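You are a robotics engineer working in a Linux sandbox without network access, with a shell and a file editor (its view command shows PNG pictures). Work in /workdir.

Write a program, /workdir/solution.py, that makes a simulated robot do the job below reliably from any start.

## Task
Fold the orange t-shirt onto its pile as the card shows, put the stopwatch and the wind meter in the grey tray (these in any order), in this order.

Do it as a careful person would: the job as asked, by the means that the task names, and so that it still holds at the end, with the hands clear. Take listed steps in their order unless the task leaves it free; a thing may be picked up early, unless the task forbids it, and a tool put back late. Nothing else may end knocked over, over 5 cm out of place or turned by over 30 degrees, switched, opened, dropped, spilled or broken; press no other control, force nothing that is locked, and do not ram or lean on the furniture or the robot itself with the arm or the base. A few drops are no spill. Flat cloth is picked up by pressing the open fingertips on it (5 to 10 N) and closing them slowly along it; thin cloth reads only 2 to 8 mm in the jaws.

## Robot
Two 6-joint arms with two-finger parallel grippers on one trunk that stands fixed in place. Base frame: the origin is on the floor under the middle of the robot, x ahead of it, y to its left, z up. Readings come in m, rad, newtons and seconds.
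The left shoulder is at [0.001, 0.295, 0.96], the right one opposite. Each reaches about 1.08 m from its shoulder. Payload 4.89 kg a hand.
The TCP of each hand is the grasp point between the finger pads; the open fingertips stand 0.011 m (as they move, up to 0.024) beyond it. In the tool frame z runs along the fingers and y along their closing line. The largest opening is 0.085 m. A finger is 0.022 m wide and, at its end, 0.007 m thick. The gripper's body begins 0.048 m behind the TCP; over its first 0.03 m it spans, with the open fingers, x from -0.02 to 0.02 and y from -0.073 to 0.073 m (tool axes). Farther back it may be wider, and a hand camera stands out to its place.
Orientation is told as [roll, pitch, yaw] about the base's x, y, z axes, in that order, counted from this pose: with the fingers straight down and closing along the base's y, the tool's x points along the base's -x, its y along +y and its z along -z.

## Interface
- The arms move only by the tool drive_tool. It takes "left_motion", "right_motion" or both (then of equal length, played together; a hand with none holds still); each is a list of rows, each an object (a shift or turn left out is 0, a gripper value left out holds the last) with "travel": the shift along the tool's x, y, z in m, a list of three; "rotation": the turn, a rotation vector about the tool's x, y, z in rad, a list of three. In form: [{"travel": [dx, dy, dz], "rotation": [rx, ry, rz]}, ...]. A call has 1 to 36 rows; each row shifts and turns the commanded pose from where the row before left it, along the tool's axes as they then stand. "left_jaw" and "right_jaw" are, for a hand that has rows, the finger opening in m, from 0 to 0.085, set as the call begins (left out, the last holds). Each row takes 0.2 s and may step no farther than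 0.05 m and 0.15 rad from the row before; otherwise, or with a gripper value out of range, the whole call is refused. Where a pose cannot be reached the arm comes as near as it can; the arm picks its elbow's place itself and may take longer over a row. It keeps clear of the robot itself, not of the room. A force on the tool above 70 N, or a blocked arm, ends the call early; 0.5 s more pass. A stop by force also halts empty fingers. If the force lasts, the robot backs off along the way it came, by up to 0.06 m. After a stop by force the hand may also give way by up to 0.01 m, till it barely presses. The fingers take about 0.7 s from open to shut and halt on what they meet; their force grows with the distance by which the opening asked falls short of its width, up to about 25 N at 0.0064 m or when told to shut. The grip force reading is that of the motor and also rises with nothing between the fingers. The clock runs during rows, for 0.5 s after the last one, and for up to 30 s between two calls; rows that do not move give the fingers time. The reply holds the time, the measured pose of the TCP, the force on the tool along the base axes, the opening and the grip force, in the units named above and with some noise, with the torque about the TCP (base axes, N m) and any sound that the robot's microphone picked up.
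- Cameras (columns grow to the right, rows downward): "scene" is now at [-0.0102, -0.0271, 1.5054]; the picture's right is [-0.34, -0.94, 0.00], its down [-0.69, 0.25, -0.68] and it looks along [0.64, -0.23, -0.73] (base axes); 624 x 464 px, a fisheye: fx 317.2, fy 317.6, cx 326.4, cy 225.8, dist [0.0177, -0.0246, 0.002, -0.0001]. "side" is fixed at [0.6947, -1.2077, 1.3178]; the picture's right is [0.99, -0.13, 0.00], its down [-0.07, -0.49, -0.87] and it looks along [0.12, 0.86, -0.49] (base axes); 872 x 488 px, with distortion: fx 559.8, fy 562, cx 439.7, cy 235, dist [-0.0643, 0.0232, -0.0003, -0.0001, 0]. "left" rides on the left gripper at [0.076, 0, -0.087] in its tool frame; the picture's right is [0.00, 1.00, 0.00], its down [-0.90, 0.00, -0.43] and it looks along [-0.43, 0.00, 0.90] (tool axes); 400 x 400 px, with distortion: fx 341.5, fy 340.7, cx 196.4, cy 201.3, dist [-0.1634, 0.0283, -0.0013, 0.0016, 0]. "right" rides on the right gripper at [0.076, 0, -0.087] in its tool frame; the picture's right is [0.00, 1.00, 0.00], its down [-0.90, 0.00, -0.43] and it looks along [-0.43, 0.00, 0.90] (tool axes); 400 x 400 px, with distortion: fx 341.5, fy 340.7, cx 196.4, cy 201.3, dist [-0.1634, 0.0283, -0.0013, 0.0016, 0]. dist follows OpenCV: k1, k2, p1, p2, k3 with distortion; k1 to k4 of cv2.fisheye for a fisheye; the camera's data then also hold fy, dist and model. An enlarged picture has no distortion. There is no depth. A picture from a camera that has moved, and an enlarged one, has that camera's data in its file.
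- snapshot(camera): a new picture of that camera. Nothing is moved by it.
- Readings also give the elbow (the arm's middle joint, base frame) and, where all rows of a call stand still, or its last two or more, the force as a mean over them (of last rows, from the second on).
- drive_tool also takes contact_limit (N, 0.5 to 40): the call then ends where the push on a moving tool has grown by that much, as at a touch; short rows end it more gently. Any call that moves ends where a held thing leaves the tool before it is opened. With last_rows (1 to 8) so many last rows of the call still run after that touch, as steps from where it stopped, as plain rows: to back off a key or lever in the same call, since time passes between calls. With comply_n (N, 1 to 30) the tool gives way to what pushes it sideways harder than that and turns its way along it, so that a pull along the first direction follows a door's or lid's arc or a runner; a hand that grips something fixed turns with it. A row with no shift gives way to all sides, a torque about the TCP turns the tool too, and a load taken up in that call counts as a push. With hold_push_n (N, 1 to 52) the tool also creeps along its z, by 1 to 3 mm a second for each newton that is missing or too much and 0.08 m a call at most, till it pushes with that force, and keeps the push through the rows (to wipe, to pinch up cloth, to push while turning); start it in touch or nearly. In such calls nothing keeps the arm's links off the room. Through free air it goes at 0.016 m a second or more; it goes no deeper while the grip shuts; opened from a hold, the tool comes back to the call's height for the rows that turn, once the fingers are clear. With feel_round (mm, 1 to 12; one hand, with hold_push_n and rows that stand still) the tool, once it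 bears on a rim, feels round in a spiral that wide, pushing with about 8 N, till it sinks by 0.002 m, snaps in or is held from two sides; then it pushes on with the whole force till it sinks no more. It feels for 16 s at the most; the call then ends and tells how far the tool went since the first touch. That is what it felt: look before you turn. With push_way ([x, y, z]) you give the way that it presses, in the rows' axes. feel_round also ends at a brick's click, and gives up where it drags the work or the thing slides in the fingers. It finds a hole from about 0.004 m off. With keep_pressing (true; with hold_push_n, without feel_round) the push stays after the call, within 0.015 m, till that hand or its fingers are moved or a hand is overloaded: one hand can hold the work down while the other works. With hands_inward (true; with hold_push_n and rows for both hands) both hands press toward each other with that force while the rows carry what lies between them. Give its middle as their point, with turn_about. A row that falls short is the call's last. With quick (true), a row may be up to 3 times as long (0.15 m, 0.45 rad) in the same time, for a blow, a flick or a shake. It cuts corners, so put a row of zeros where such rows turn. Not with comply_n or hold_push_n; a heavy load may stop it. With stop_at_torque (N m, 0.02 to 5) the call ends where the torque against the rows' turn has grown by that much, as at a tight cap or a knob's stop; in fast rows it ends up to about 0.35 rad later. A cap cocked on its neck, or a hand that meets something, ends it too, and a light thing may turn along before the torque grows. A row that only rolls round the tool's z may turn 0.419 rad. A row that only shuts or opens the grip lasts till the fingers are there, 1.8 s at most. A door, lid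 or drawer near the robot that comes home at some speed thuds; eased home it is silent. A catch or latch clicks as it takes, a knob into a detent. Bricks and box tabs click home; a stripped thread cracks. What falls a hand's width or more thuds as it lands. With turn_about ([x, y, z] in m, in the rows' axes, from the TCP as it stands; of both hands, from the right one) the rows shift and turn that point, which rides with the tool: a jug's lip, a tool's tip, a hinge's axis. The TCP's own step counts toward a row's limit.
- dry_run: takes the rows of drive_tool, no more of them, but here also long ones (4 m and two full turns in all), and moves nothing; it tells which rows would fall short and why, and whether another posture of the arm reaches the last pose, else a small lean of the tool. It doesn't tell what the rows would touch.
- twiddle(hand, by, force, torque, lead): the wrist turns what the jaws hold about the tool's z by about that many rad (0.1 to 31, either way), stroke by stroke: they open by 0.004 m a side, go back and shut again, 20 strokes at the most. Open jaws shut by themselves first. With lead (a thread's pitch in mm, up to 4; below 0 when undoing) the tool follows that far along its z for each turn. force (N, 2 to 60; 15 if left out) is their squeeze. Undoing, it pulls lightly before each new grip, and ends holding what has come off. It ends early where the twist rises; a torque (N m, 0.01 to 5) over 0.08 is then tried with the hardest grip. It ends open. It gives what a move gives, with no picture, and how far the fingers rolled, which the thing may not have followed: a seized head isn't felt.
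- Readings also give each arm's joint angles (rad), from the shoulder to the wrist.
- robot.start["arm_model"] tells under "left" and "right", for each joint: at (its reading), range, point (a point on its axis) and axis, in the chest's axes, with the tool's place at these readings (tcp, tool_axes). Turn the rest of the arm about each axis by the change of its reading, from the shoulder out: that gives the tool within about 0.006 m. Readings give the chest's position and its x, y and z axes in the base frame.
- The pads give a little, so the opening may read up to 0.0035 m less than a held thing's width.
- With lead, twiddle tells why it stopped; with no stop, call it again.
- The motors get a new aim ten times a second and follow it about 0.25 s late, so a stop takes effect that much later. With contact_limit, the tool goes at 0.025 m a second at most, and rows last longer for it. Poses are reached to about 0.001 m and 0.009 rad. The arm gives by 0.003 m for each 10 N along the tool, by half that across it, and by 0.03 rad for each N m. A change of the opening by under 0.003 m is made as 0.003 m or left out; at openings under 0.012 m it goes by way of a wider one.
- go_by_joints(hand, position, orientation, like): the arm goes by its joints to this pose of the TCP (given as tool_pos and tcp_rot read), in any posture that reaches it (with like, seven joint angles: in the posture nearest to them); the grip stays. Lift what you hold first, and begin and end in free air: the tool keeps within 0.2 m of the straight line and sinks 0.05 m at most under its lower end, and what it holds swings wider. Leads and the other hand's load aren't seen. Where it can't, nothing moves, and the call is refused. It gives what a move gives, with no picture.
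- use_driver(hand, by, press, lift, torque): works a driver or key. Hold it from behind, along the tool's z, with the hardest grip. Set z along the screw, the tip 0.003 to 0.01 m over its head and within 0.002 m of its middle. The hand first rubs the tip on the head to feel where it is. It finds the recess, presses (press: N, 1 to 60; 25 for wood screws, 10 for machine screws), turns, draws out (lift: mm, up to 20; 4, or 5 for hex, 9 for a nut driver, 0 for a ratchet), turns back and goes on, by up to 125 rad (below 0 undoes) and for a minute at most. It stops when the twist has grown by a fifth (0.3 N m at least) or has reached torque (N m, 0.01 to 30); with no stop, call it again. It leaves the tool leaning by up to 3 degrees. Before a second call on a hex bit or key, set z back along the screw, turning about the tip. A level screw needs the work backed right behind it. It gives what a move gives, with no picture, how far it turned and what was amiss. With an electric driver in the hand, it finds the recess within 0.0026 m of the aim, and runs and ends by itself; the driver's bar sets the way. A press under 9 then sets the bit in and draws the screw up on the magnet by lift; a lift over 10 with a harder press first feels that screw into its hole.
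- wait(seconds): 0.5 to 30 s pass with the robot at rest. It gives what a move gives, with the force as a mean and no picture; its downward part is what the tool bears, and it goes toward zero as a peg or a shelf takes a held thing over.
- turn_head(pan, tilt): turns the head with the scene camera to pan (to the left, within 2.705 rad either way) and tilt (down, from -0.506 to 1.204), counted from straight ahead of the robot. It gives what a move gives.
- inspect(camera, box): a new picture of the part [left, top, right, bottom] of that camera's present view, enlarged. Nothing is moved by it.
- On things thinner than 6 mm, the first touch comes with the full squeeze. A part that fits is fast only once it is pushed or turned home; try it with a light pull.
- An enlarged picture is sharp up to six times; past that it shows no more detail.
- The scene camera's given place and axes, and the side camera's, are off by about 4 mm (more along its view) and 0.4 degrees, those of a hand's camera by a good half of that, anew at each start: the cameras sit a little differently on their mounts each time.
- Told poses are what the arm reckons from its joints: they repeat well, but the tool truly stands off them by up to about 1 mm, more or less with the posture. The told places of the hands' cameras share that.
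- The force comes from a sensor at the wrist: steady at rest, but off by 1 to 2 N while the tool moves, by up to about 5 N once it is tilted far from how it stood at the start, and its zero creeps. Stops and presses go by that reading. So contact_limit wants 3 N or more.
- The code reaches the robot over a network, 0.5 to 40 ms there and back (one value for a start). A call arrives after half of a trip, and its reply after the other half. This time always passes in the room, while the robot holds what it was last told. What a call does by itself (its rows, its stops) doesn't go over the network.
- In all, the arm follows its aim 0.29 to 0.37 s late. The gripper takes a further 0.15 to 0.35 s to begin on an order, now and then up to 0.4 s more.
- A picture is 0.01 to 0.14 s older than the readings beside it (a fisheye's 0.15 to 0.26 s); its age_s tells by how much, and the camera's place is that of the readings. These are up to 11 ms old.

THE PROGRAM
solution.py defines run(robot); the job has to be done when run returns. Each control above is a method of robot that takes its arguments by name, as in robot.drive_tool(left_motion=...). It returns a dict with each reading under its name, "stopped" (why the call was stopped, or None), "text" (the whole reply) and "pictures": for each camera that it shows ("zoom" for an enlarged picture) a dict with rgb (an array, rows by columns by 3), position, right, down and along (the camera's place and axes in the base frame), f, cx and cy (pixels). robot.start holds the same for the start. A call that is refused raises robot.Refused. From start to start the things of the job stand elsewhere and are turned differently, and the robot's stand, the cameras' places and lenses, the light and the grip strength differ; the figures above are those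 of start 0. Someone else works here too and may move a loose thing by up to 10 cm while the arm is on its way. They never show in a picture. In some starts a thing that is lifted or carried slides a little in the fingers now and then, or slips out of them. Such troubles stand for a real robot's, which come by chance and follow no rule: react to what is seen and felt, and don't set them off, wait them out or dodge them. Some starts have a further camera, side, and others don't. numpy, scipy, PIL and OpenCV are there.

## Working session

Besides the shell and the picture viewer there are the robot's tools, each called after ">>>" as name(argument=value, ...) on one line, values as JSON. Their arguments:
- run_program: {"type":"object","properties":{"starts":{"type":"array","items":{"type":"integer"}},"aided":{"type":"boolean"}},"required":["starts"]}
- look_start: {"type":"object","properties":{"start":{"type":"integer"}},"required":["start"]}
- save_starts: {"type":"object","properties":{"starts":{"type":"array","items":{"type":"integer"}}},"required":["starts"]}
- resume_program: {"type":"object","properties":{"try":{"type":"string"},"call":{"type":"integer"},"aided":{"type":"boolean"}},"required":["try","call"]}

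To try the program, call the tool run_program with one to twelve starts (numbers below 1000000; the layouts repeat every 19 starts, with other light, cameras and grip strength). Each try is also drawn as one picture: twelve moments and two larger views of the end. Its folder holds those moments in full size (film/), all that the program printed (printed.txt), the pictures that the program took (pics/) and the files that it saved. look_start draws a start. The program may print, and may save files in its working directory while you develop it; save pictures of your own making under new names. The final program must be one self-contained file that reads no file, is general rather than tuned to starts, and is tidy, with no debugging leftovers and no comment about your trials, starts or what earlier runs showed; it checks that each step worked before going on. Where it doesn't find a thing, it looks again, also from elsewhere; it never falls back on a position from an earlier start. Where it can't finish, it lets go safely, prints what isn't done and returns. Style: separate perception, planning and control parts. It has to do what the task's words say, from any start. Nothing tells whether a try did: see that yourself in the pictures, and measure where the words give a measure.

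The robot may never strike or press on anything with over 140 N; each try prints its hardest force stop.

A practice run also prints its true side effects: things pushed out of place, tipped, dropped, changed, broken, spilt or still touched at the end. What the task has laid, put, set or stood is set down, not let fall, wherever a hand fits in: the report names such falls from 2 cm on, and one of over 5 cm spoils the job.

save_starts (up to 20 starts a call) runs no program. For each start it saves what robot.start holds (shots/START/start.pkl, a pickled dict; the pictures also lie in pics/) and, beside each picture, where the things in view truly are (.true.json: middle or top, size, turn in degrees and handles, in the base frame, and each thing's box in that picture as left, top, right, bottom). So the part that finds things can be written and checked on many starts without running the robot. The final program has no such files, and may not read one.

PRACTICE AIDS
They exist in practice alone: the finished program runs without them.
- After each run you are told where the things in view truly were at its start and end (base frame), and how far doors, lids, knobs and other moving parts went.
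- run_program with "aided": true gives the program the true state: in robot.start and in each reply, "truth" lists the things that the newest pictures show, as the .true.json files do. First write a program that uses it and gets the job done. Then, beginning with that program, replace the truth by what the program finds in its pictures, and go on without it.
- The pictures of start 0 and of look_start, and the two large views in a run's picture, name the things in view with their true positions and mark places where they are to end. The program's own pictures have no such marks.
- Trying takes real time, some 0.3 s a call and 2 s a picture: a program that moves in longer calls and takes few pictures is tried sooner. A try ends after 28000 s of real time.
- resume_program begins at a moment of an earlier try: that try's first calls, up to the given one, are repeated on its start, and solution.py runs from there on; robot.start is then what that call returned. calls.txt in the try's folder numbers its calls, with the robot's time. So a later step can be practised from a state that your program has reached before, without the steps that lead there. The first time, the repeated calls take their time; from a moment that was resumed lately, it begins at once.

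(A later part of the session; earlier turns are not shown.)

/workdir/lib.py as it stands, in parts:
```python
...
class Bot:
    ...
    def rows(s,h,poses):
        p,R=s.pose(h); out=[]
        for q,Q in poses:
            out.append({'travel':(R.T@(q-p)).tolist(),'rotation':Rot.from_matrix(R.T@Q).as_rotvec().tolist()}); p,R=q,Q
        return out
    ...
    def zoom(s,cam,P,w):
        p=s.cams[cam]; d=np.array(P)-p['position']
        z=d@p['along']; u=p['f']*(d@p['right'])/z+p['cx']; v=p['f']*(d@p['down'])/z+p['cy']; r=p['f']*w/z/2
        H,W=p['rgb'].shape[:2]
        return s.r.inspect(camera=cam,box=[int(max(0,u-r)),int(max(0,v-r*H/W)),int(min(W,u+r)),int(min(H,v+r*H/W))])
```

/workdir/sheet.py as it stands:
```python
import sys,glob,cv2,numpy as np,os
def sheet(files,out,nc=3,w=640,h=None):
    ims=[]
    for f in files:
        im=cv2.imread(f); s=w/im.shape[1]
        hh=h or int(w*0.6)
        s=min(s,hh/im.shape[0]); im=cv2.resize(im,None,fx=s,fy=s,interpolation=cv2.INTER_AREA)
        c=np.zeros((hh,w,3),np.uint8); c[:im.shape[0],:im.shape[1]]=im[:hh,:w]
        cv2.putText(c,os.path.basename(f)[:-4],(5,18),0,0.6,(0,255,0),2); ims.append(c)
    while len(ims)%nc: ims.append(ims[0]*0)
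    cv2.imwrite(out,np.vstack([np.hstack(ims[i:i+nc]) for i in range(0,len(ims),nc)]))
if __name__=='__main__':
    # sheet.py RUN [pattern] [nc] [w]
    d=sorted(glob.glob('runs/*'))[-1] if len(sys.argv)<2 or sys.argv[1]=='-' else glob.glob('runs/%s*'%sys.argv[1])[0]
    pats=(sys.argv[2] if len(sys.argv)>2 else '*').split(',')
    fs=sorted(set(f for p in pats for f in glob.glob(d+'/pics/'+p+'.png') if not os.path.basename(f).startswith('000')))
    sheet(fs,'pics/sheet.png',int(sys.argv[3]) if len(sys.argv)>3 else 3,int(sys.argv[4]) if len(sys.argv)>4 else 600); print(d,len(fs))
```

>>> run_program(starts=[0,1,2,3,4,6,8,9,10,11,13,17], aided=true)

```text
start 0: the program ran to its end; ended at 127 s after 60 calls; force stops 0; side effects: none; picture: runs/008_start0/film.png
truly, at the start (base frame, m): orange t-shirt middle [0.869, -0.23, 0.742], its own corners (two of the hem, then the upper outer ends) [[0.609, -0.047, 0.742], [0.609, -0.412, 0.743], [0.996, -0.504, 0.743], [0.996, 0.045, 0.743]], the middle of its top edge [1.093, -0.23, 0.742], 100% lying open; stopwatch middle [0.806, -0.457, 0.749], turned -58.0 degrees; grey tray top [0.738, 0.119, 0.744], turned -106.0 degrees; wind meter middle [0.794, -0.681, 0.749], turned 108.0 degrees; open day tray middle [0.738, 0.119, 0.752], turned -106.0 degrees; folded orange t-shirt middle [0.97, 0.178, 0.771], turned -89.0 degrees
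truly, at the end (base frame, m): orange t-shirt middle [0.903, 0.179, 0.797], its own corners (two of the hem, then the upper outer ends) [[0.874, 0.202, 0.783], [0.888, 0.156, 0.797], [0.935, 0.243, 0.782], [0.958, 0.112, 0.788]], the middle of its top edge [1.046, 0.178, 0.79], 25% lying open; stopwatch middle [0.861, -0.706, 0.758], turned -65.0 degrees; grey tray top [0.738, 0.119, 0.744], turned -106.0 degrees; wind meter middle [0.793, -0.681, 0.749], turned 108.0 degrees; folded orange t-shirt middle [0.97, 0.178, 0.771], turned -89.0 degrees; folded orange t-shirt middle [0.978, 0.182, 0.75], turned -91.0 degrees; open day tray middle [0.738, 0.119, 0.752], turned -106.0 degrees; swash plate middle [0.995, 0.355, 0.749], turned -90.0 degrees; bearing block middle [0.925, 0.385, 0.746], turned -90.0 degrees; blue tool box lid middle [1.273, 0.205, 1.01], turned to -0.0 degrees (shut 0.0, open 100.0); shaft collar middle [0.99, 0.435, 0.747], turned -90.0 degrees; rotor head middle [1.08, 0.42, 0.755], turned -90.0 degrees; blue tool box middle [1.281, 0.202, 0.855], turned 65.0 degrees
truly, parts that move: blue tool box lid turns from 0 (shut) to 100 (open) degrees: -0 at the start, -0 to -0 on the way, -0 at the end; blue tool box latch turns from 0 (shut) to 80 (open) degrees: -0 at the start, -0 to -0 on the way, -0 at the end

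start 1: the program ran to its end; ended at 122 s after 63 calls; force stops 0; side effects: none; picture: runs/008_start1/film.png
truly, at the start (base frame, m): orange t-shirt middle [0.869, -0.23, 0.742], its own corners (two of the hem, then the upper outer ends) [[0.609, -0.047, 0.742], [0.609, -0.412, 0.743], [0.996, -0.504, 0.743], [0.996, 0.045, 0.743]], the middle of its top edge [1.093, -0.23, 0.742], 100% lying open; stopwatch middle [0.835, -0.533, 0.749], turned -12.0 degrees; grey tray top [0.694, 0.09, 0.744], turned -89.0 degrees; wind meter middle [0.733, -0.642, 0.749], turned -81.0 degrees; open day tray middle [0.694, 0.09, 0.752], turned -89.0 degrees
truly, at the end (base frame, m): orange t-shirt middle [0.939, 0.18, 0.801], its own corners (two of the hem, then the upper outer ends) [[1.054, 0.255, 0.784], [1.061, 0.158, 0.795], [0.965, 0.208, 0.79], [0.965, 0.099, 0.805]], the middle of its top edge [1.048, 0.17, 0.807], 23% lying open; stopwatch middle [0.859, -0.699, 0.749], turned -3.0 degrees; grey tray top [0.694, 0.09, 0.744], turned -89.0 degrees; wind meter middle [0.733, -0.642, 0.749], turned -81.0 degrees; folded orange t-shirt middle [0.97, 0.178, 0.771], turned -89.0 degrees; folded orange t-shirt middle [0.978, 0.182, 0.75], turned -91.0 degrees; swash plate middle [0.995, 0.355, 0.749], turned -90.0 degrees; bearing block middle [0.925, 0.385, 0.746], turned -90.0 degrees; blue tool box lid middle [1.273, 0.205, 1.01], turned to -0.0 degrees (shut 0.0, open 100.0); open day tray middle [0.694, 0.09, 0.752], turned -89.0 degrees; shaft collar middle [0.99, 0.435, 0.747], turned -90.0 degrees; rotor head middle [1.08, 0.42, 0.755], turned -90.0 degrees; blue tool box middle [1.281, 0.202, 0.855], turned 65.0 degrees
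truly, parts that move: blue tool box lid turns from 0 (shut) to 100 (open) degrees: -0 at the start, -0 to -0 on the way, -0 at the end

start 2: the program ran to its end; ended at 125 s after 63 calls; force stops 0; side effects: none; picture: runs/008_start2/film.png
truly, at the start (base frame, m): orange t-shirt middle [0.869, -0.23, 0.742], its own corners (two of the hem, then the upper outer ends) [[0.609, -0.047, 0.742], [0.609, -0.412, 0.743], [0.996, -0.504, 0.743], [0.996, 0.045, 0.743]], the middle of its top edge [1.093, -0.23, 0.742], 100% lying open; stopwatch middle [0.724, -0.572, 0.749], turned -121.0 degrees; grey tray top [0.717, 0.093, 0.744], turned -94.0 degrees; wind meter middle [0.878, -0.605, 0.749], turned 12.0 degrees; open day tray middle [0.717, 0.093, 0.752], turned -94.0 degrees; folded orange t-shirt middle [0.97, 0.178, 0.771], turned -89.0 degrees; folded orange t-shirt middle [0.978, 0.182, 0.75], turned -91.0 degrees
truly, at the end (base frame, m): orange t-shirt middle [0.932, 0.179, 0.801], its own corners (two of the hem, then the upper outer ends) [[1.06, 0.206, 0.789], [1.075, 0.125, 0.79], [0.928, 0.226, 0.79], [0.958, 0.146, 0.806]], the middle of its top edge [1.046, 0.19, 0.804], 21% lying open; stopwatch middle [0.679, -0.699, 0.749], turned -107.0 degrees; grey tray top [0.717, 0.093, 0.744], turned -94.0 degrees; wind meter middle [0.878, -0.605, 0.749], turned 12.0 degrees; folded orange t-shirt middle [0.97, 0.178, 0.771], turned -89.0 degrees; folded orange t-shirt middle [0.978, 0.182, 0.75], turned -91.0 degrees; swash plate middle [0.995, 0.355, 0.749], turned -90.0 degrees; bearing block middle [0.925, 0.385, 0.746], turned -90.0 degrees; open day tray middle [0.717, 0.093, 0.752], turned -94.0 degrees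; blue tool box lid middle [1.273, 0.205, 1.01], turned to -0.0 degrees (shut 0.0, open 100.0); shaft collar middle [0.99, 0.435, 0.747], turned -90.0 degrees; rotor head middle [1.08, 0.42, 0.755], turned -90.0 degrees; blue tool box middle [1.281, 0.202, 0.855], turned 65.0 degrees
truly, parts that move: blue tool box lid turns from 0 (shut) to 100 (open) degrees: -0 at the start, -0 to -0 on the way, -0 at the end; blue tool box latch turns from 0 (shut) to 80 (open) degrees: -0 at the start, -0 to -0 on the way, -0 at the end

start 3: the program ran to its end; ended at 127 s after 60 calls; force stops 0; side effects: none; picture: runs/008_start3/film.png
truly, at the start (base frame, m): orange t-shirt middle [0.869, -0.23, 0.742], its own corners (two of the hem, then the upper outer ends) [[0.609, -0.047, 0.742], [0.609, -0.412, 0.743], [0.996, -0.504, 0.743], [0.996, 0.045, 0.743]], the middle of its top edge [1.093, -0.23, 0.742], 100% lying open; stopwatch middle [0.833, -0.492, 0.749], turned -64.0 degrees; grey tray top [0.709, 0.115, 0.744], turned -72.0 degrees; wind meter middle [0.894, -0.649, 0.749], turned 110.0 degrees; open day tray middle [0.709, 0.115, 0.752], turned -72.0 degrees
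truly, at the end (base frame, m): orange t-shirt middle [0.918, 0.184, 0.801], its own corners (two of the hem, then the upper outer ends) [[1.068, 0.204, 0.791], [1.05, 0.158, 0.789], [0.903, 0.24, 0.798], [0.945, 0.127, 0.801]], the middle of its top edge [1.035, 0.165, 0.797], 20% lying open; stopwatch middle [0.679, -0.702, 0.749], turned -60.0 degrees; grey tray top [0.709, 0.115, 0.744], turned -72.0 degrees; wind meter middle [0.894, -0.649, 0.749], turned 110.0 degrees; folded orange t-shirt middle [0.97, 0.178, 0.771], turned -89.0 degrees; folded orange t-shirt middle [0.978, 0.182, 0.75], turned -91.0 degrees; swash plate middle [0.995, 0.355, 0.749], turned -90.0 degrees; bearing block middle [0.925, 0.385, 0.746], turned -90.0 degrees; open day tray middle [0.709, 0.115, 0.752], turned -72.0 degrees; blue tool box lid middle [1.273, 0.205, 1.01], turned to -0.0 degrees (shut 0.0, open 100.0); shaft collar middle [0.99, 0.435, 0.747], turned -90.0 degrees; rotor head middle [1.08, 0.42, 0.755], turned -90.0 degrees; blue tool box middle [1.281, 0.202, 0.855], turned 65.0 degrees
truly, parts that move: blue tool box lid turns from 0 (shut) to 100 (open) degrees: -0 at the start, -0 to -0 on the way, -0 at the end; blue tool box latch turns from 0 (shut) to 80 (open) degrees: -0 at the start, -0 to -0 on the way, -0 at the end

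start 4: the program ran to its end; ended at 122 s after 60 calls; force stops 0; side effects: none; picture: runs/008_start4/film.png
truly, at the start (base frame, m): orange t-shirt middle [0.869, -0.28, 0.742], its own corners (two of the hem, then the upper outer ends) [[0.609, -0.097, 0.742], [0.61, -0.462, 0.743], [0.996, -0.554, 0.743], [0.996, -0.005, 0.743]], the middle of its top edge [1.093, -0.28, 0.742], 100% lying open; stopwatch middle [0.759, -0.508, 0.749], turned -118.0 degrees; grey tray top [0.698, 0.044, 0.744], turned -93.0 degrees; wind meter middle [0.833, -0.644, 0.749], turned 173.0 degrees; open day tray middle [0.698, 0.044, 0.752], turned -93.0 degrees
truly, at the end (base frame, m): orange t-shirt middle [0.919, 0.132, 0.802], its own corners (two of the hem, then the upper outer ends) [[1.066, 0.162, 0.79], [1.016, 0.055, 0.783], [0.92, 0.166, 0.803], [0.949, 0.081, 0.817]], the middle of its top edge [1.032, 0.124, 0.795], 21% lying open; stopwatch middle [0.681, -0.751, 0.749], turned -111.0 degrees; grey tray top [0.698, 0.044, 0.744], turned -93.0 degrees; wind meter middle [0.833, -0.644, 0.749], turned 173.0 degrees; folded orange t-shirt middle [0.97, 0.128, 0.771], turned -89.0 degrees; folded orange t-shirt middle [0.978, 0.132, 0.75], turned -91.0 degrees; swash plate middle [0.995, 0.305, 0.749], turned -90.0 degrees; bearing block middle [0.925, 0.335, 0.746], turned -90.0 degrees; blue tool box lid middle [1.273, 0.155, 1.01], turned to -0.0 degrees (shut 0.0, open 100.0); open day tray middle [0.698, 0.044, 0.752], turned -93.0 degrees; shaft collar middle [0.99, 0.385, 0.747], turned -90.0 degrees; rotor head middle [1.08, 0.37, 0.755], turned -90.0 degrees; blue tool box middle [1.281, 0.152, 0.855], turned 65.0 degrees
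truly, parts that move: blue tool box lid turns from 0 (shut) to 100 (open) degrees: -0 at the start, -0 to -0 on the way, -0 at the end; blue tool box latch turns from 0 (shut) to 80 (open) degrees: -0 at the start, -0 to -0 on the way, -0 at the end

start 6: the program ran to its end; ended at 142 s after 68 calls; force stops 0; side effects: none; picture: runs/008_start6/film.png
truly, at the start (base frame, m): orange t-shirt middle [0.869, -0.33, 0.742], its own corners (two of the hem, then the upper outer ends) [[0.609, -0.147, 0.742], [0.61, -0.512, 0.743], [0.996, -0.604, 0.743], [0.996, -0.055, 0.743]], the middle of its top edge [1.093, -0.33, 0.742], 100% lying open; stopwatch middle [0.822, -0.599, 0.749], turned -54.0 degrees; grey tray top [0.715, -0.002, 0.744], turned -88.0 degrees; wind meter middle [0.693, -0.597, 0.749], turned 92.0 degrees; open day tray middle [0.715, -0.002, 0.752], turned -88.0 degrees; folded orange t-shirt middle [0.97, 0.078, 0.771], turned -89.0 degrees; folded orange t-shirt middle [0.978, 0.082, 0.75], turned -91.0 degrees
truly, at the end (base frame, m): orange t-shirt middle [0.928, 0.082, 0.802], its own corners (two of the hem, then the upper outer ends) [[1.016, 0.084, 0.783], [1.044, 0.056, 0.788], [0.959, 0.14, 0.799], [0.967, 0.01, 0.807]], the middle of its top edge [1.047, 0.074, 0.784], 22% lying open; stopwatch middle [0.861, -0.801, 0.749], turned -41.0 degrees; grey tray top [0.715, -0.002, 0.744], turned -88.0 degrees; wind meter middle [0.681, -0.798, 0.749], turned 91.0 degrees; folded orange t-shirt middle [0.97, 0.078, 0.771], turned -89.0 degrees; folded orange t-shirt middle [0.978, 0.082, 0.75], turned -91.0 degrees; bearing block middle [0.925, 0.285, 0.746], turned -90.0 degrees; swash plate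 middle [0.995, 0.255, 0.749], turned -90.0 degrees; open day tray middle [0.715, -0.002, 0.752], turned -88.0 degrees; shaft collar middle [0.99, 0.335, 0.747], turned -90.0 degrees; blue tool box lid middle [1.273, 0.105, 1.01], turned to -0.0 degrees (shut 0.0, open 100.0); rotor head middle [1.08, 0.32, 0.755], turned -90.0 degrees
truly, parts that move: blue tool box lid turns from 0 (shut) to 100 (open) degrees: -0 at the start, -0 to -0 on the way, -0 at the end; blue tool box latch turns from 0 (shut) to 80 (open) degrees: -0 at the start, -0 to -0 on the way, -0 at the end

start 8: the program ran to its end; ended at 126 s after 60 calls; force stops 1, the hardest at 83 N; side effects: club tee is still touched; picture: runs/008_start8/film.png
truly, at the start (base frame, m): orange t-shirt middle [0.706, 0.523, 0.742], its own corners (two of the hem, then the upper outer ends) [[0.394, 0.468, 0.742], [0.652, 0.21, 0.743], [0.99, 0.418, 0.743], [0.602, 0.806, 0.743]], the middle of its top edge [0.865, 0.681, 0.742], 100% lying open; stopwatch middle [0.801, 0.263, 0.749], turned -46.0 degrees; grey tray top [0.351, 0.669, 0.744], turned -49.0 degrees; wind meter middle [0.847, 0.154, 0.749], turned 101.0 degrees; spare servo pack middle [0.445, -0.361, 0.74], turned 39.0 degrees; open day tray middle [0.351, 0.669, 0.752], turned -49.0 degrees; spare receiver pack middle [0.537, -0.269, 0.74], turned 50.0 degrees; folded orange t-shirt middle [0.49, 0.882, 0.771], turned -44.0 degrees
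truly, at the end (base frame, m): orange t-shirt middle [0.458, 0.868, 0.803], its own corners (two of the hem, then the upper outer ends) [[0.562, 0.957, 0.792], [0.564, 0.913, 0.798], [0.427, 0.935, 0.803], [0.484, 0.846, 0.796]], the middle of its top edge [0.526, 0.945, 0.806], 20% lying open; stopwatch middle [0.751, 0.183, 0.749], turned 11.0 degrees; grey tray top [0.341, 0.665, 0.744], turned -50.0 degrees; wind meter middle [0.847, 0.154, 0.749], turned 101.0 degrees; folded orange t-shirt middle [0.49, 0.882, 0.771], turned -44.0 degrees; folded orange t-shirt middle [0.493, 0.891, 0.75], turned -46.0 degrees; open day tray middle [0.341, 0.665, 0.752], turned -50.0 degrees; bearing block middle [0.311, 0.997, 0.746], turned -45.0 degrees; swash plate middle [0.382, 1.025, 0.749], turned -45.0 degrees; shaft collar middle [0.322, 1.078, 0.747], turned -45.0 degrees; spare servo pack middle [0.445, -0.361, 0.74], turned 39.0 degrees; rotor head middle [0.396, 1.131, 0.755], turned -45.0 degrees; spare receiver pack middle [0.537, -0.269, 0.74], turned 50.0 degrees; blue tool box middle [0.692, 1.119, 0.855], turned 110.0 degrees
truly, parts that move: blue tool box lid turns from 0 (shut) to 100 (open) degrees: -0 at the start, -0 to -0 on the way, -0 at the end

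start 9: the program ran to its end; ended at 134 s after 63 calls; force stops 0; side effects: none; picture: runs/008_start9/film.png
truly, at the start (base frame, m): orange t-shirt middle [0.869, -0.23, 0.742], its own corners (two of the hem, then the upper outer ends) [[0.609, -0.048, 0.742], [0.609, -0.412, 0.743], [0.996, -0.504, 0.743], [0.996, 0.044, 0.743]], the middle of its top edge [1.093, -0.23, 0.742], 100% lying open; stopwatch middle [0.87, -0.603, 0.749], turned -178.0 degrees; grey tray top [0.737, 0.119, 0.744], turned -91.0 degrees; wind meter middle [0.698, -0.548, 0.749], turned -177.0 degrees; open day tray middle [0.737, 0.119, 0.752], turned -91.0 degrees; folded orange t-shirt middle [0.97, 0.177, 0.771], turned -89.0 degrees; folded orange t-shirt middle [0.978, 0.182, 0.75], turned -91.0 degrees
truly, at the end (base frame, m): orange t-shirt middle [0.916, 0.18, 0.803], its own corners (two of the hem, then the upper outer ends) [[0.979, 0.233, 0.783], [1.011, 0.153, 0.784], [0.942, 0.218, 0.813], [0.945, 0.106, 0.803]], the middle of its top edge [1.021, 0.165, 0.789], 20% lying open; stopwatch middle [0.87, -0.603, 0.749], turned -178.0 degrees; grey tray top [0.737, 0.119, 0.744], turned -91.0 degrees; wind meter middle [0.681, -0.7, 0.749], turned -90.0 degrees; folded orange t-shirt middle [0.969, 0.177, 0.771], turned -89.0 degrees; folded orange t-shirt middle [0.978, 0.182, 0.75], turned -91.0 degrees; open day tray middle [0.737, 0.119, 0.752], turned -91.0 degrees; swash plate middle [0.995, 0.355, 0.749], turned -90.0 degrees; bearing block middle [0.925, 0.385, 0.746], turned -90.0 degrees; blue tool box lid middle [1.273, 0.205, 1.01], turned to -0.0 degrees (shut 0.0, open 100.0); shaft collar middle [0.99, 0.435, 0.747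], turned -90.0 degrees; rotor head middle [1.08, 0.42, 0.755], turned -90.0 degrees; blue tool box middle [1.281, 0.202, 0.855], turned 65.0 degrees
truly, parts that move: blue tool box lid turns from 0 (shut) to 100 (open) degrees: -0 at the start, -0 to -0 on the way, -0 at the end

start 10: the program ran to its end; ended at 129 s after 63 calls; force stops 0; side effects: none; picture: runs/008_start10/film.png
truly, at the start (base frame, m): orange t-shirt middle [0.869, -0.28, 0.742], its own corners (two of the hem, then the upper outer ends) [[0.609, -0.097, 0.742], [0.61, -0.462, 0.743], [0.996, -0.554, 0.743], [0.996, -0.005, 0.743]], the middle of its top edge [1.093, -0.28, 0.742], 100% lying open; stopwatch middle [0.796, -0.565, 0.749], turned -108.0 degrees; grey tray top [0.733, 0.056, 0.744], turned -102.0 degrees; wind meter middle [0.689, -0.679, 0.749], turned -102.0 degrees; open day tray middle [0.733, 0.056, 0.752], turned -102.0 degrees; folded orange t-shirt middle [0.97, 0.128, 0.771], turned -89.0 degrees; folded orange t-shirt middle [0.978, 0.132, 0.75], turned -91.0 degrees
truly, at the end (base frame, m): orange t-shirt middle [0.919, 0.128, 0.804], its own corners (two of the hem, then the upper outer ends) [[1.023, 0.138, 0.795], [1.037, 0.097, 0.789], [0.934, 0.205, 0.785], [0.94, 0.084, 0.795]], the middle of its top edge [1.03, 0.12, 0.802], 19% lying open; stopwatch middle [0.86, -0.75, 0.749], turned -98.0 degrees; grey tray top [0.733, 0.056, 0.744], turned -102.0 degrees; wind meter middle [0.689, -0.679, 0.749], turned -102.0 degrees; folded orange t-shirt middle [0.97, 0.128, 0.771], turned -89.0 degrees; folded orange t-shirt middle [0.978, 0.132, 0.75], turned -91.0 degrees; swash plate middle [0.995, 0.305, 0.749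], turned -90.0 degrees; bearing block middle [0.925, 0.335, 0.746], turned -90.0 degrees; open day tray middle [0.733, 0.056, 0.752], turned -102.0 degrees; blue tool box lid middle [1.273, 0.155, 1.01], turned to -0.0 degrees (shut 0.0, open 100.0); shaft collar middle [0.99, 0.385, 0.747], turned -90.0 degrees; rotor head middle [1.08, 0.37, 0.755], turned -90.0 degrees; blue tool box middle [1.281, 0.152, 0.855], turned 65.0 degrees
truly, parts that move: blue tool box lid turns from 0 (shut) to 100 (open) degrees: -0 at the start, -0 to -0 on the way, -0 at the end; blue tool box latch turns from 0 (shut) to 80 (open) degrees: -0 at the start, -0 to -0 on the way, -0 at the end

start 11: the program ran to its end; ended at 114 s after 52 calls; force stops 1, the hardest at 70 N; side effects: club tee is still touched; picture: runs/008_start11/film.png
truly, at the start (base frame, m): orange t-shirt middle [0.706, 0.523, 0.742], its own corners (two of the hem, then the upper outer ends) [[0.394, 0.468, 0.742], [0.652, 0.21, 0.743], [0.99, 0.418, 0.743], [0.602, 0.806, 0.743]], the middle of its top edge [0.865, 0.681, 0.742], 100% lying open; stopwatch middle [0.982, 0.229, 0.749], turned 21.0 degrees; grey tray top [0.347, 0.62, 0.744], turned -45.0 degrees; wind meter middle [0.889, 0.19, 0.749], turned -137.0 degrees; open day tray middle [0.347, 0.62, 0.752], turned -45.0 degrees; spare servo pack middle [0.445, -0.361, 0.74], turned 39.0 degrees; spare receiver pack middle [0.537, -0.269, 0.74], turned 50.0 degrees; folded orange t-shirt middle [0.49, 0.882, 0.771], turned -44.0 degrees; folded orange t-shirt middle [0.493, 0.891, 0.75], turned -46.0 degrees
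truly, at the end (base frame, m): orange t-shirt middle [0.479, 0.866, 0.803], its own corners (two of the hem, then the upper outer ends) [[0.563, 0.982, 0.789], [0.556, 0.873, 0.783], [0.432, 0.878, 0.812], [0.413, 0.948, 0.785]], the middle of its top edge [0.541, 0.91, 0.839], 21% lying open; stopwatch middle [0.982, 0.229, 0.749], turned 21.0 degrees; grey tray top [0.347, 0.62, 0.744], turned -45.0 degrees; wind meter middle [0.889, 0.19, 0.749], turned -137.0 degrees; folded orange t-shirt middle [0.49, 0.882, 0.771], turned -44.0 degrees; folded orange t-shirt middle [0.493, 0.891, 0.75], turned -46.0 degrees; open day tray middle [0.347, 0.62, 0.752], turned -45.0 degrees; bearing block middle [0.311, 0.997, 0.746], turned -45.0 degrees; swash plate middle [0.382, 1.025, 0.749], turned -45.0 degrees; shaft collar middle [0.322, 1.078, 0.747], turned -45.0 degrees; rotor head middle [0.396, 1.131, 0.755], turned -45.0 degrees; spare servo pack middle [0.445, -0.361, 0.74], turned 39.0 degrees; spare receiver pack middle [0.537, -0.269, 0.74], turned 50.0 degrees; blue tool box middle [0.692, 1.119, 0.855], turned 110.0 degrees
truly, parts that move: blue tool box lid turns from 0 (shut) to 100 (open) degrees: -0 at the start, -0 to -0 on the way, -0 at the end; blue tool box latch turns from 0 (shut) to 80 (open) degrees: -0 at the start, -0 to -0 on the way, -0 at the end

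start 13: the program ran to its end; ended at 129 s after 60 calls; force stops 1, the hardest at 70 N; side effects: club tee is still touched; picture: runs/008_start13/film.png
truly, at the start (base frame, m): orange t-shirt middle [0.742, 0.487, 0.742], its own corners (two of the hem, then the upper outer ends) [[0.429, 0.433, 0.742], [0.687, 0.175, 0.743], [1.026, 0.383, 0.743], [0.637, 0.771, 0.743]], the middle of its top edge [0.9, 0.646, 0.742], 100% lying open; stopwatch middle [0.875, 0.29, 0.749], turned -65.0 degrees; grey tray top [0.398, 0.585, 0.744], turned -43.0 degrees; wind meter middle [0.992, 0.259, 0.749], turned 40.0 degrees; open day tray middle [0.398, 0.585, 0.752], turned -43.0 degrees; spare receiver pack middle [0.573, -0.304, 0.74], turned 50.0 degrees
truly, at the end (base frame, m): orange t-shirt middle [0.562, 0.895, 0.8], its own corners (two of the hem, then the upper outer ends) [[0.498, 0.849, 0.803], [0.505, 0.848, 0.791], [0.657, 0.888, 0.783], [0.574, 0.994, 0.783]], the middle of its top edge [0.638, 0.927, 0.785], 26% lying open; stopwatch middle [0.864, 0.098, 0.749], turned -12.0 degrees; grey tray top [0.398, 0.585, 0.744], turned -43.0 degrees; wind meter middle [0.992, 0.259, 0.749], turned 40.0 degrees; folded orange t-shirt middle [0.548, 0.874, 0.75], turned -50.0 degrees; folded orange t-shirt middle [0.552, 0.875, 0.771], turned -50.0 degrees; bearing block middle [0.346, 0.962, 0.746], turned -45.0 degrees; swash plate middle [0.417, 0.99, 0.749], turned -45.0 degrees; open day tray middle [0.398, 0.585, 0.752], turned -43.0 degrees; rotor head middle [0.431, 1.096, 0.755], turned -45.0 degrees; spare servo pack middle [0.481, -0.396, 0.74], turned 39.0 degrees; spare receiver pack middle [0.573, -0.304, 0.74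], turned 50.0 degrees; blue tool box middle [0.728, 1.083, 0.855], turned 110.0 degrees
truly, parts that move: blue tool box lid turns from 0 (shut) to 100 (open) degrees: -0 at the start, -0 to -0 on the way, -0 at the end

start 17: the program ran to its end; ended at 134 s after 60 calls; force stops 0; side effects: none; picture: runs/008_start17/film.png
truly, at the start (base frame, m): orange t-shirt middle [0.869, -0.33, 0.742], its own corners (two of the hem, then the upper outer ends) [[0.609, -0.147, 0.742], [0.61, -0.512, 0.743], [0.996, -0.604, 0.743], [0.996, -0.055, 0.743]], the middle of its top edge [1.093, -0.33, 0.742], 100% lying open; stopwatch middle [0.831, -0.614, 0.749], turned -75.0 degrees; grey tray top [0.708, 0.016, 0.744], turned -85.0 degrees; wind meter middle [0.847, -0.721, 0.749], turned 128.0 degrees; open day tray middle [0.708, 0.016, 0.752], turned -85.0 degrees
truly, at the end (base frame, m): orange t-shirt middle [0.914, 0.081, 0.798], its own corners (two of the hem, then the upper outer ends) [[1.062, 0.104, 0.796], [1.058, 0.05, 0.784], [0.924, 0.145, 0.793], [0.924, 0.017, 0.799]], the middle of its top edge [1.024, 0.066, 0.813], 21% lying open; stopwatch middle [0.679, -0.802, 0.749], turned -62.0 degrees; grey tray top [0.708, 0.016, 0.744], turned -85.0 degrees; wind meter middle [0.847, -0.721, 0.749], turned 128.0 degrees; folded orange t-shirt middle [0.97, 0.078, 0.771], turned -89.0 degrees; folded orange t-shirt middle [0.978, 0.082, 0.75], turned -91.0 degrees; bearing block middle [0.925, 0.285, 0.746], turned -90.0 degrees; swash plate middle [0.995, 0.255, 0.749], turned -90.0 degrees; open day tray middle [0.708, 0.016, 0.752], turned -85.0 degrees; shaft collar middle [0.99, 0.335, 0.747], turned -90.0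 degrees; blue tool box lid middle [1.273, 0.105, 1.01], turned to -0.0 degrees (shut 0.0, open 100.0); rotor head middle [1.08, 0.32, 0.755], turned -90.0 degrees
truly, parts that move: blue tool box lid turns from 0 (shut) to 100 (open) degrees: -0 at the start, -0 to -0 on the way, -0 at the end
```

```bash
cd /workdir && python3 - <<'E'
import cv2,numpy as np
ks=[0,1,2,3,4,6,8,9,10,11,13,17]; rows=[]
def ld(f,k,crop=0):
    im=cv2.imread(f); 
    if im is None: im=np.zeros((300,300,3),'u1')
    n=im.shape[0]; im=cv2.resize(im[crop:n-crop,crop:n-crop],(300,300),interpolation=cv2.INTER_AREA); cv2.putText(im,str(k),(5,20),0,0.7,(0,255,0),2); return im
for i in range(0,12,2):
    rows.append(np.hstack([ld('runs/008_start%d/m_%s.png'%(k,n),k,c) for k in ks[i:i+2] for n,c in(('strip',30),('packet',0),('end',0))]))
cv2.imwrite('pics/sheet.png',np.vstack(rows))
E
for k in 0 1 2 3 4 6 8 9 10 11 13 17; do echo $k $(grep -E 'strip L|packet L' runs/008_start$k/log.txt); done
```

```text
0 strip L 0.487 W 0.182 packet L 0.245 W 0.179
1 strip L 0.496 W 0.184 packet L 0.259 W 0.178
2 strip L 0.489 W 0.163 packet L 0.253 W 0.181
3 strip L 0.488 W 0.170 packet L 0.259 W 0.176
4 strip L 0.485 W 0.180 packet L 0.266 W 0.188
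6 strip L 0.482 W 0.175 packet L 0.249 W 0.174
8 strip L 0.490 W 0.180 packet L 0.272 W 0.178
9 strip L 0.482 W 0.187 packet L 0.254 W 0.177
10 strip L 0.492 W 0.179 packet L 0.258 W 0.181
11 strip L 0.448 W 0.251 packet L 0.231 W 0.266
13 strip L 0.489 W 0.180 packet L 0.274 W 0.176
17 strip L 0.481 W 0.173 packet L 0.257 W 0.185
```

View /workdir/pics/sheet.png

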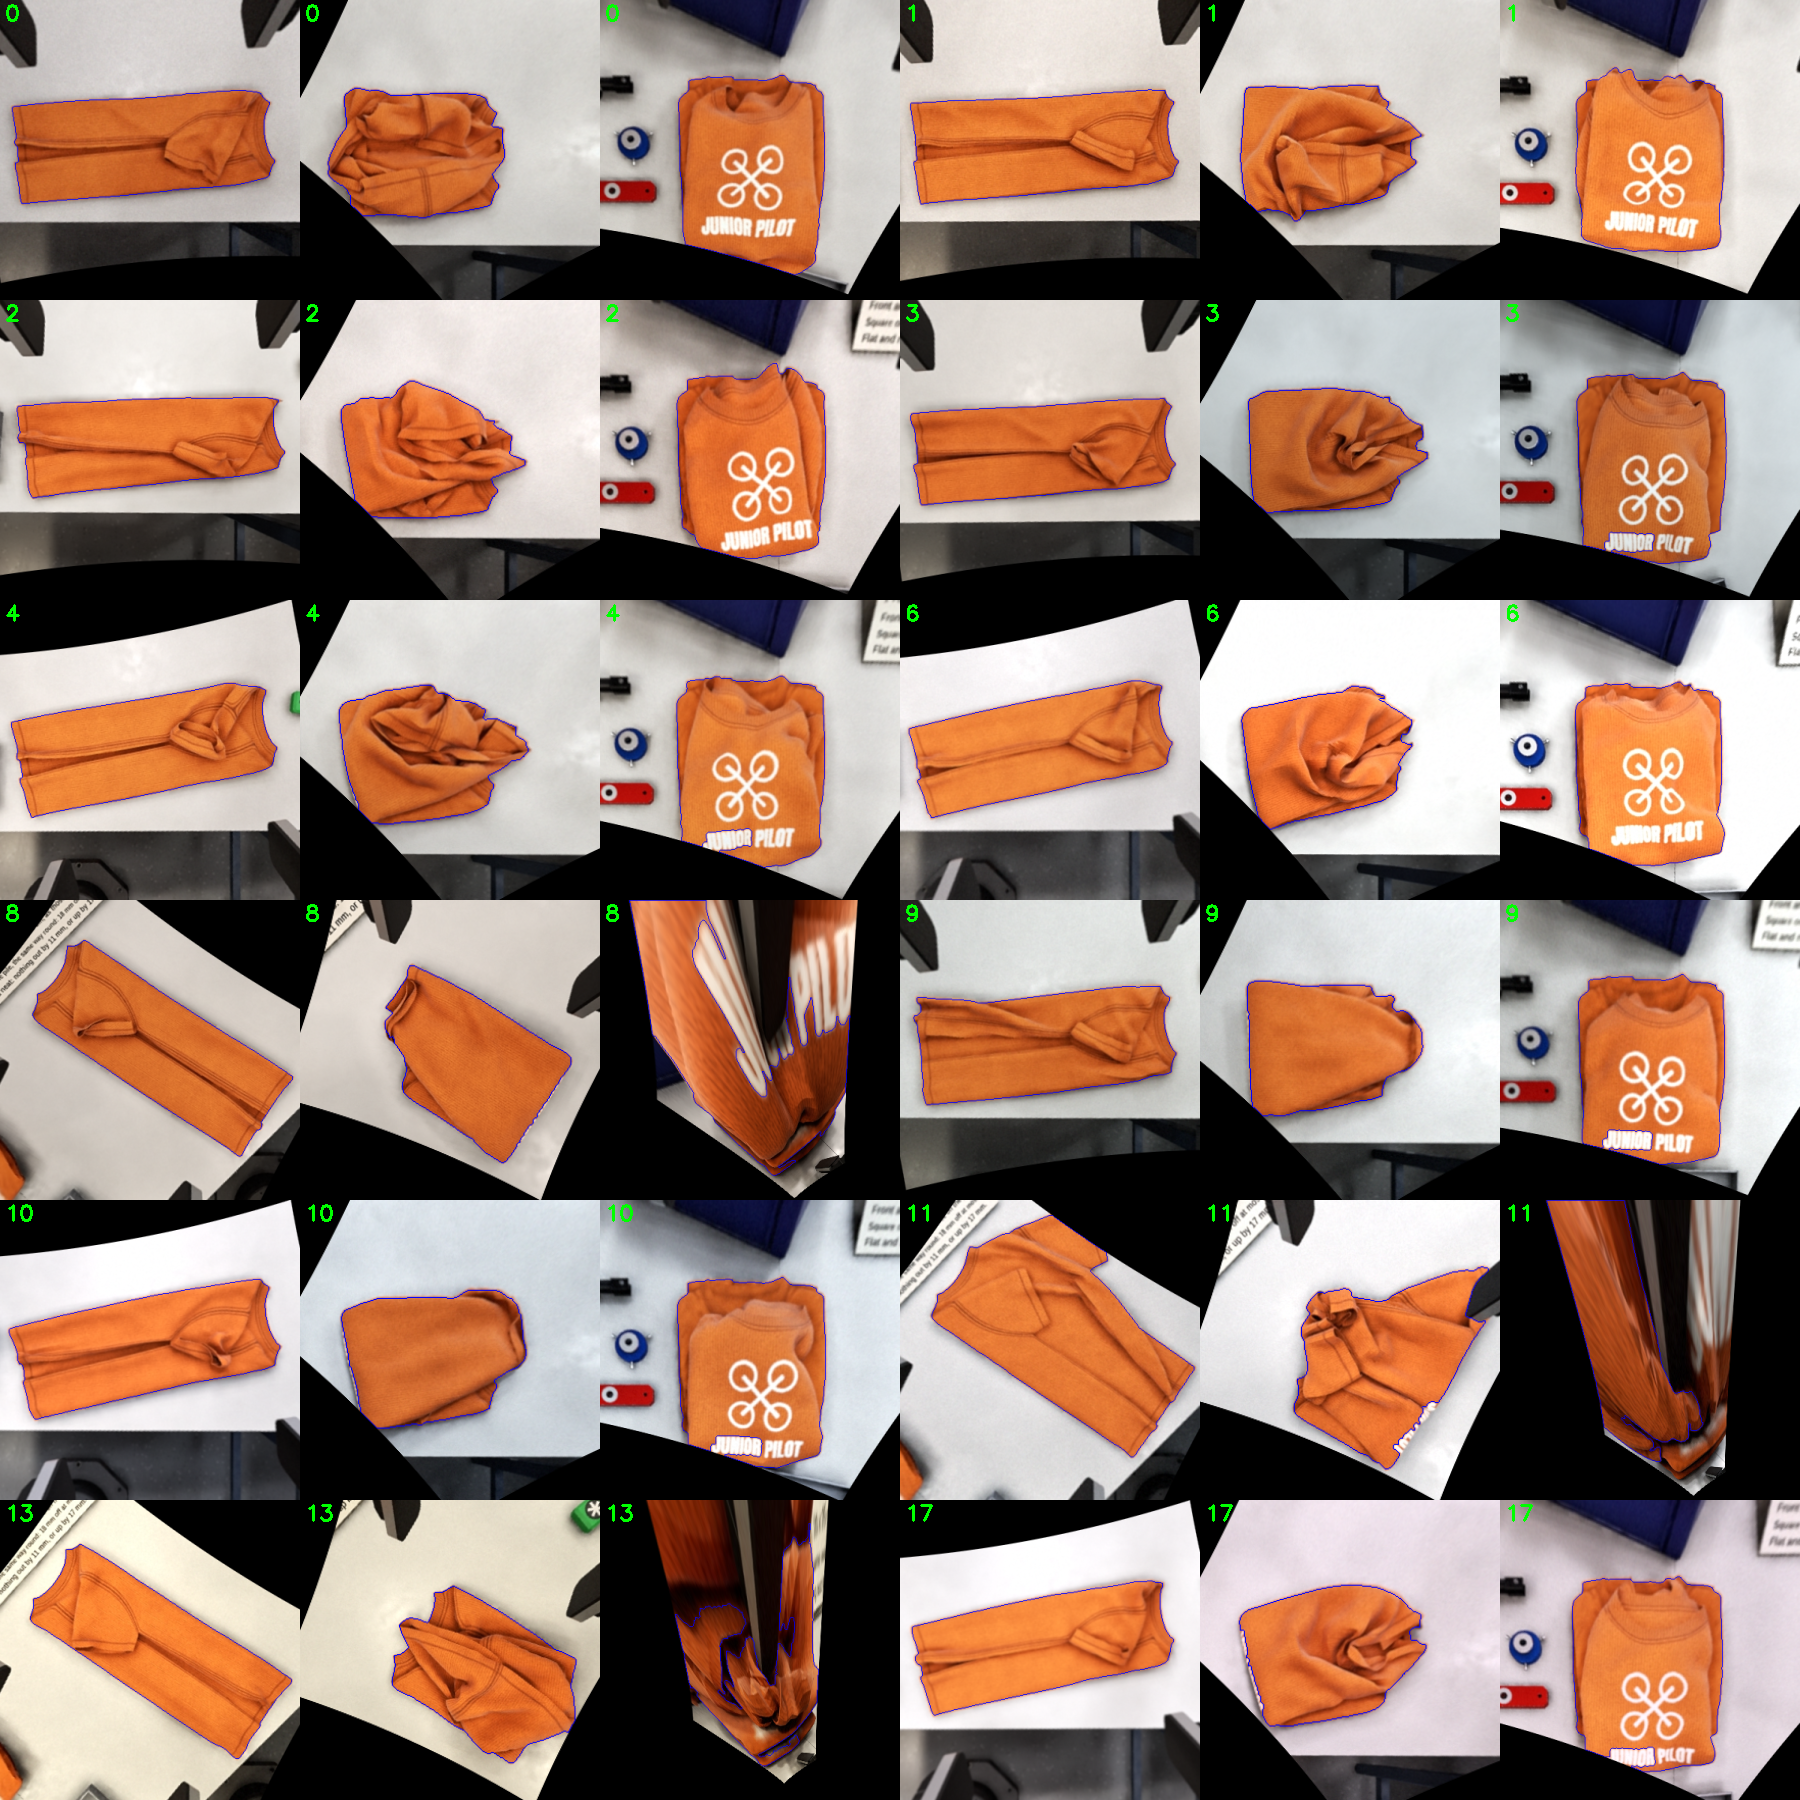

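```bash
cd /workdir && python3 -c "
from sheet import sheet
import glob
fs=[]
for k in [1,9,17,8]:
    z=sorted(glob.glob('runs/008_start%d/pics/*zoom.png'%k)); fs+=z[3:5]+z[-6:]
sheet(fs,'pics/sheet.png',4,460,258)"; for k in 1 9 17 8; do grep -A60 'strip L' runs/008_start$k/log.txt | grep -E '^(pinch|close|hem|lay|lift)' | sed -E 's/ real=[0-9]+//; s/ r\[[^]]*\]//g' | cut -c1-150; echo; done
```

```text
pinch t=70.2  | r p[0.7197, -0.0385, 0.7669] F[-0.2, -0.7, 1.8] op 0.0024 g 42 
hem t=75.1  | r p[0.7231, -0.108, 0.9772] F[-0.3, 0.1, -1.0] op 0.0024 g 42 
hem t=78.5  | r p[0.7386, -0.3396, 0.7742] F[-1.7, -0.2, -4.3] op 0.0024 g 41 
close t=95.7  | l p[0.7302, -0.0797, 0.7756] F[-1.2, 3.2, 0.9] op 0.0299 g 0 
close t=96.8  | l p[0.7303, -0.0756, 0.7708] F[-1.1, 2.7, 0.3] op 0.0204 g 0 
close t=98.6  | l p[0.7294, -0.0727, 0.7692] F[-1.1, 2.5, 2.4] op 0.0065 g 21 
lift t=101.7  | l p[0.7357, -0.2391, 1.029] F[0.1, 1.0, -1.2] op 0.0060 g 19 
lay t=110.4  | l p[0.9329, 0.1802, 0.9692] F[-3.6, 2.8, -0.9] op 0.0048 g 42 
lay t=112.7  | l p[0.8508, 0.1807, 0.8064] F[-3.7, 3.0, 4.6] op 0.0048 g 42 

pinch t=82.8  | r p[0.7169, -0.0473, 0.7665] F[0.4, -0.6, 3.0] op 0.0051 g 8 
hem t=87.6  | r p[0.72, -0.1106, 0.9707] F[0.9, -0.6, -1.0] op 0.0043 g 4 
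hem t=90.9  | r p[0.7343, -0.3353, 0.7752] F[3.7, -1.8, -2.2] op 0.0043 g 4 
close t=107.9  | l p[0.7274, -0.106, 0.7765] F[2.0, 1.8, -0.1] op 0.0374 g 0 
close t=109.6  | l p[0.727, -0.0992, 0.7729] F[1.8, 1.3, 0.3] op 0.0218 g 1 
close t=111.3  | l p[0.7271, -0.0935, 0.7712] F[1.6, 0.9, 3.6] op 0.0086 g 24 
lift t=114.5  | l p[0.7364, -0.2531, 1.0277] F[2.0, 1.0, -1.1] op 0.0082 g 24 
lay t=122.7  | l p[0.9331, 0.1804, 0.9688] F[6.2, 4.1, 0.4] op 0.0070 g 21 
lay t=125.0  | l p[0.8505, 0.181, 0.8053] F[6.4, 4.0, 7.0] op 0.0074 g 21 

pinch t=82.8  | r p[0.7063, -0.1426, 0.7671] F[-0.2, -0.2, 3.2] op 0.0032 g 42 
hem t=87.7  | r p[0.7191, -0.2047, 0.9688] F[0.3, 0.0, -0.3] op 0.0032 g 42 
hem t=90.9  | r p[0.7679, -0.4236, 0.7748] F[-1.2, -0.1, -0.4] op 0.0028 g 42 
pinch t=111.2  | l p[0.7172, -0.1985, 0.7749] F[0.1, -1.0, 11.6] op 0.0084 g 42 
lift t=114.3  | l p[0.7543, -0.3434, 1.0215] F[1.1, 0.8, -2.7] op 0.0080 g 41 
lay t=124.0  | l p[0.9344, 0.0798, 0.9683] F[1.5, 0.3, -1.9] op 0.0072 g 38 
lay t=126.3  | l p[0.8497, 0.0806, 0.8087] F[0.1, 0.7, 8.4] op 0.0076 g 39 

pinch t=73.8  | l p[0.6017, 0.3106, 0.7693] F[-1.2, -0.1, 3.9] op 0.0066 g 13 
hem t=78.1  | l p[0.6759, 0.4259, 0.9729] F[-1.7, -0.8, -0.1] op 0.0049 g 24 
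hem t=81.4  | l p[0.8021, 0.6156, 0.7744] F[-1.7, -0.6, 0.6] op 0.0046 g 24 
close t=99.8  | l p[0.6586, 0.4019, 0.775] F[1.0, -1.4, 0.1] op 0.0333 g 0 
close t=101.5  | l p[0.6572, 0.3976, 0.7699] F[0.8, -1.0, 0.6] op 0.0178 g 1 
close t=103.1  | l p[0.6549, 0.3957, 0.7682] F[1.3, -0.9, 3.3] op 0.0084 g 23 
lift t=106.2  | l p[0.745, 0.5345, 1.0293] F[-0.2, -0.7, -0.3] op 0.0077 g 22 
lay t=118.7  | l p[0.4623, 0.8575, 0.9677] F[0.9, -2.2, -1.5] op 0.0056 g 19 
lay t=121.0  | l p[0.4033, 0.7994, 0.8052] F[1.7, -2.7, 5.3] op 0.0056 g 18 
```

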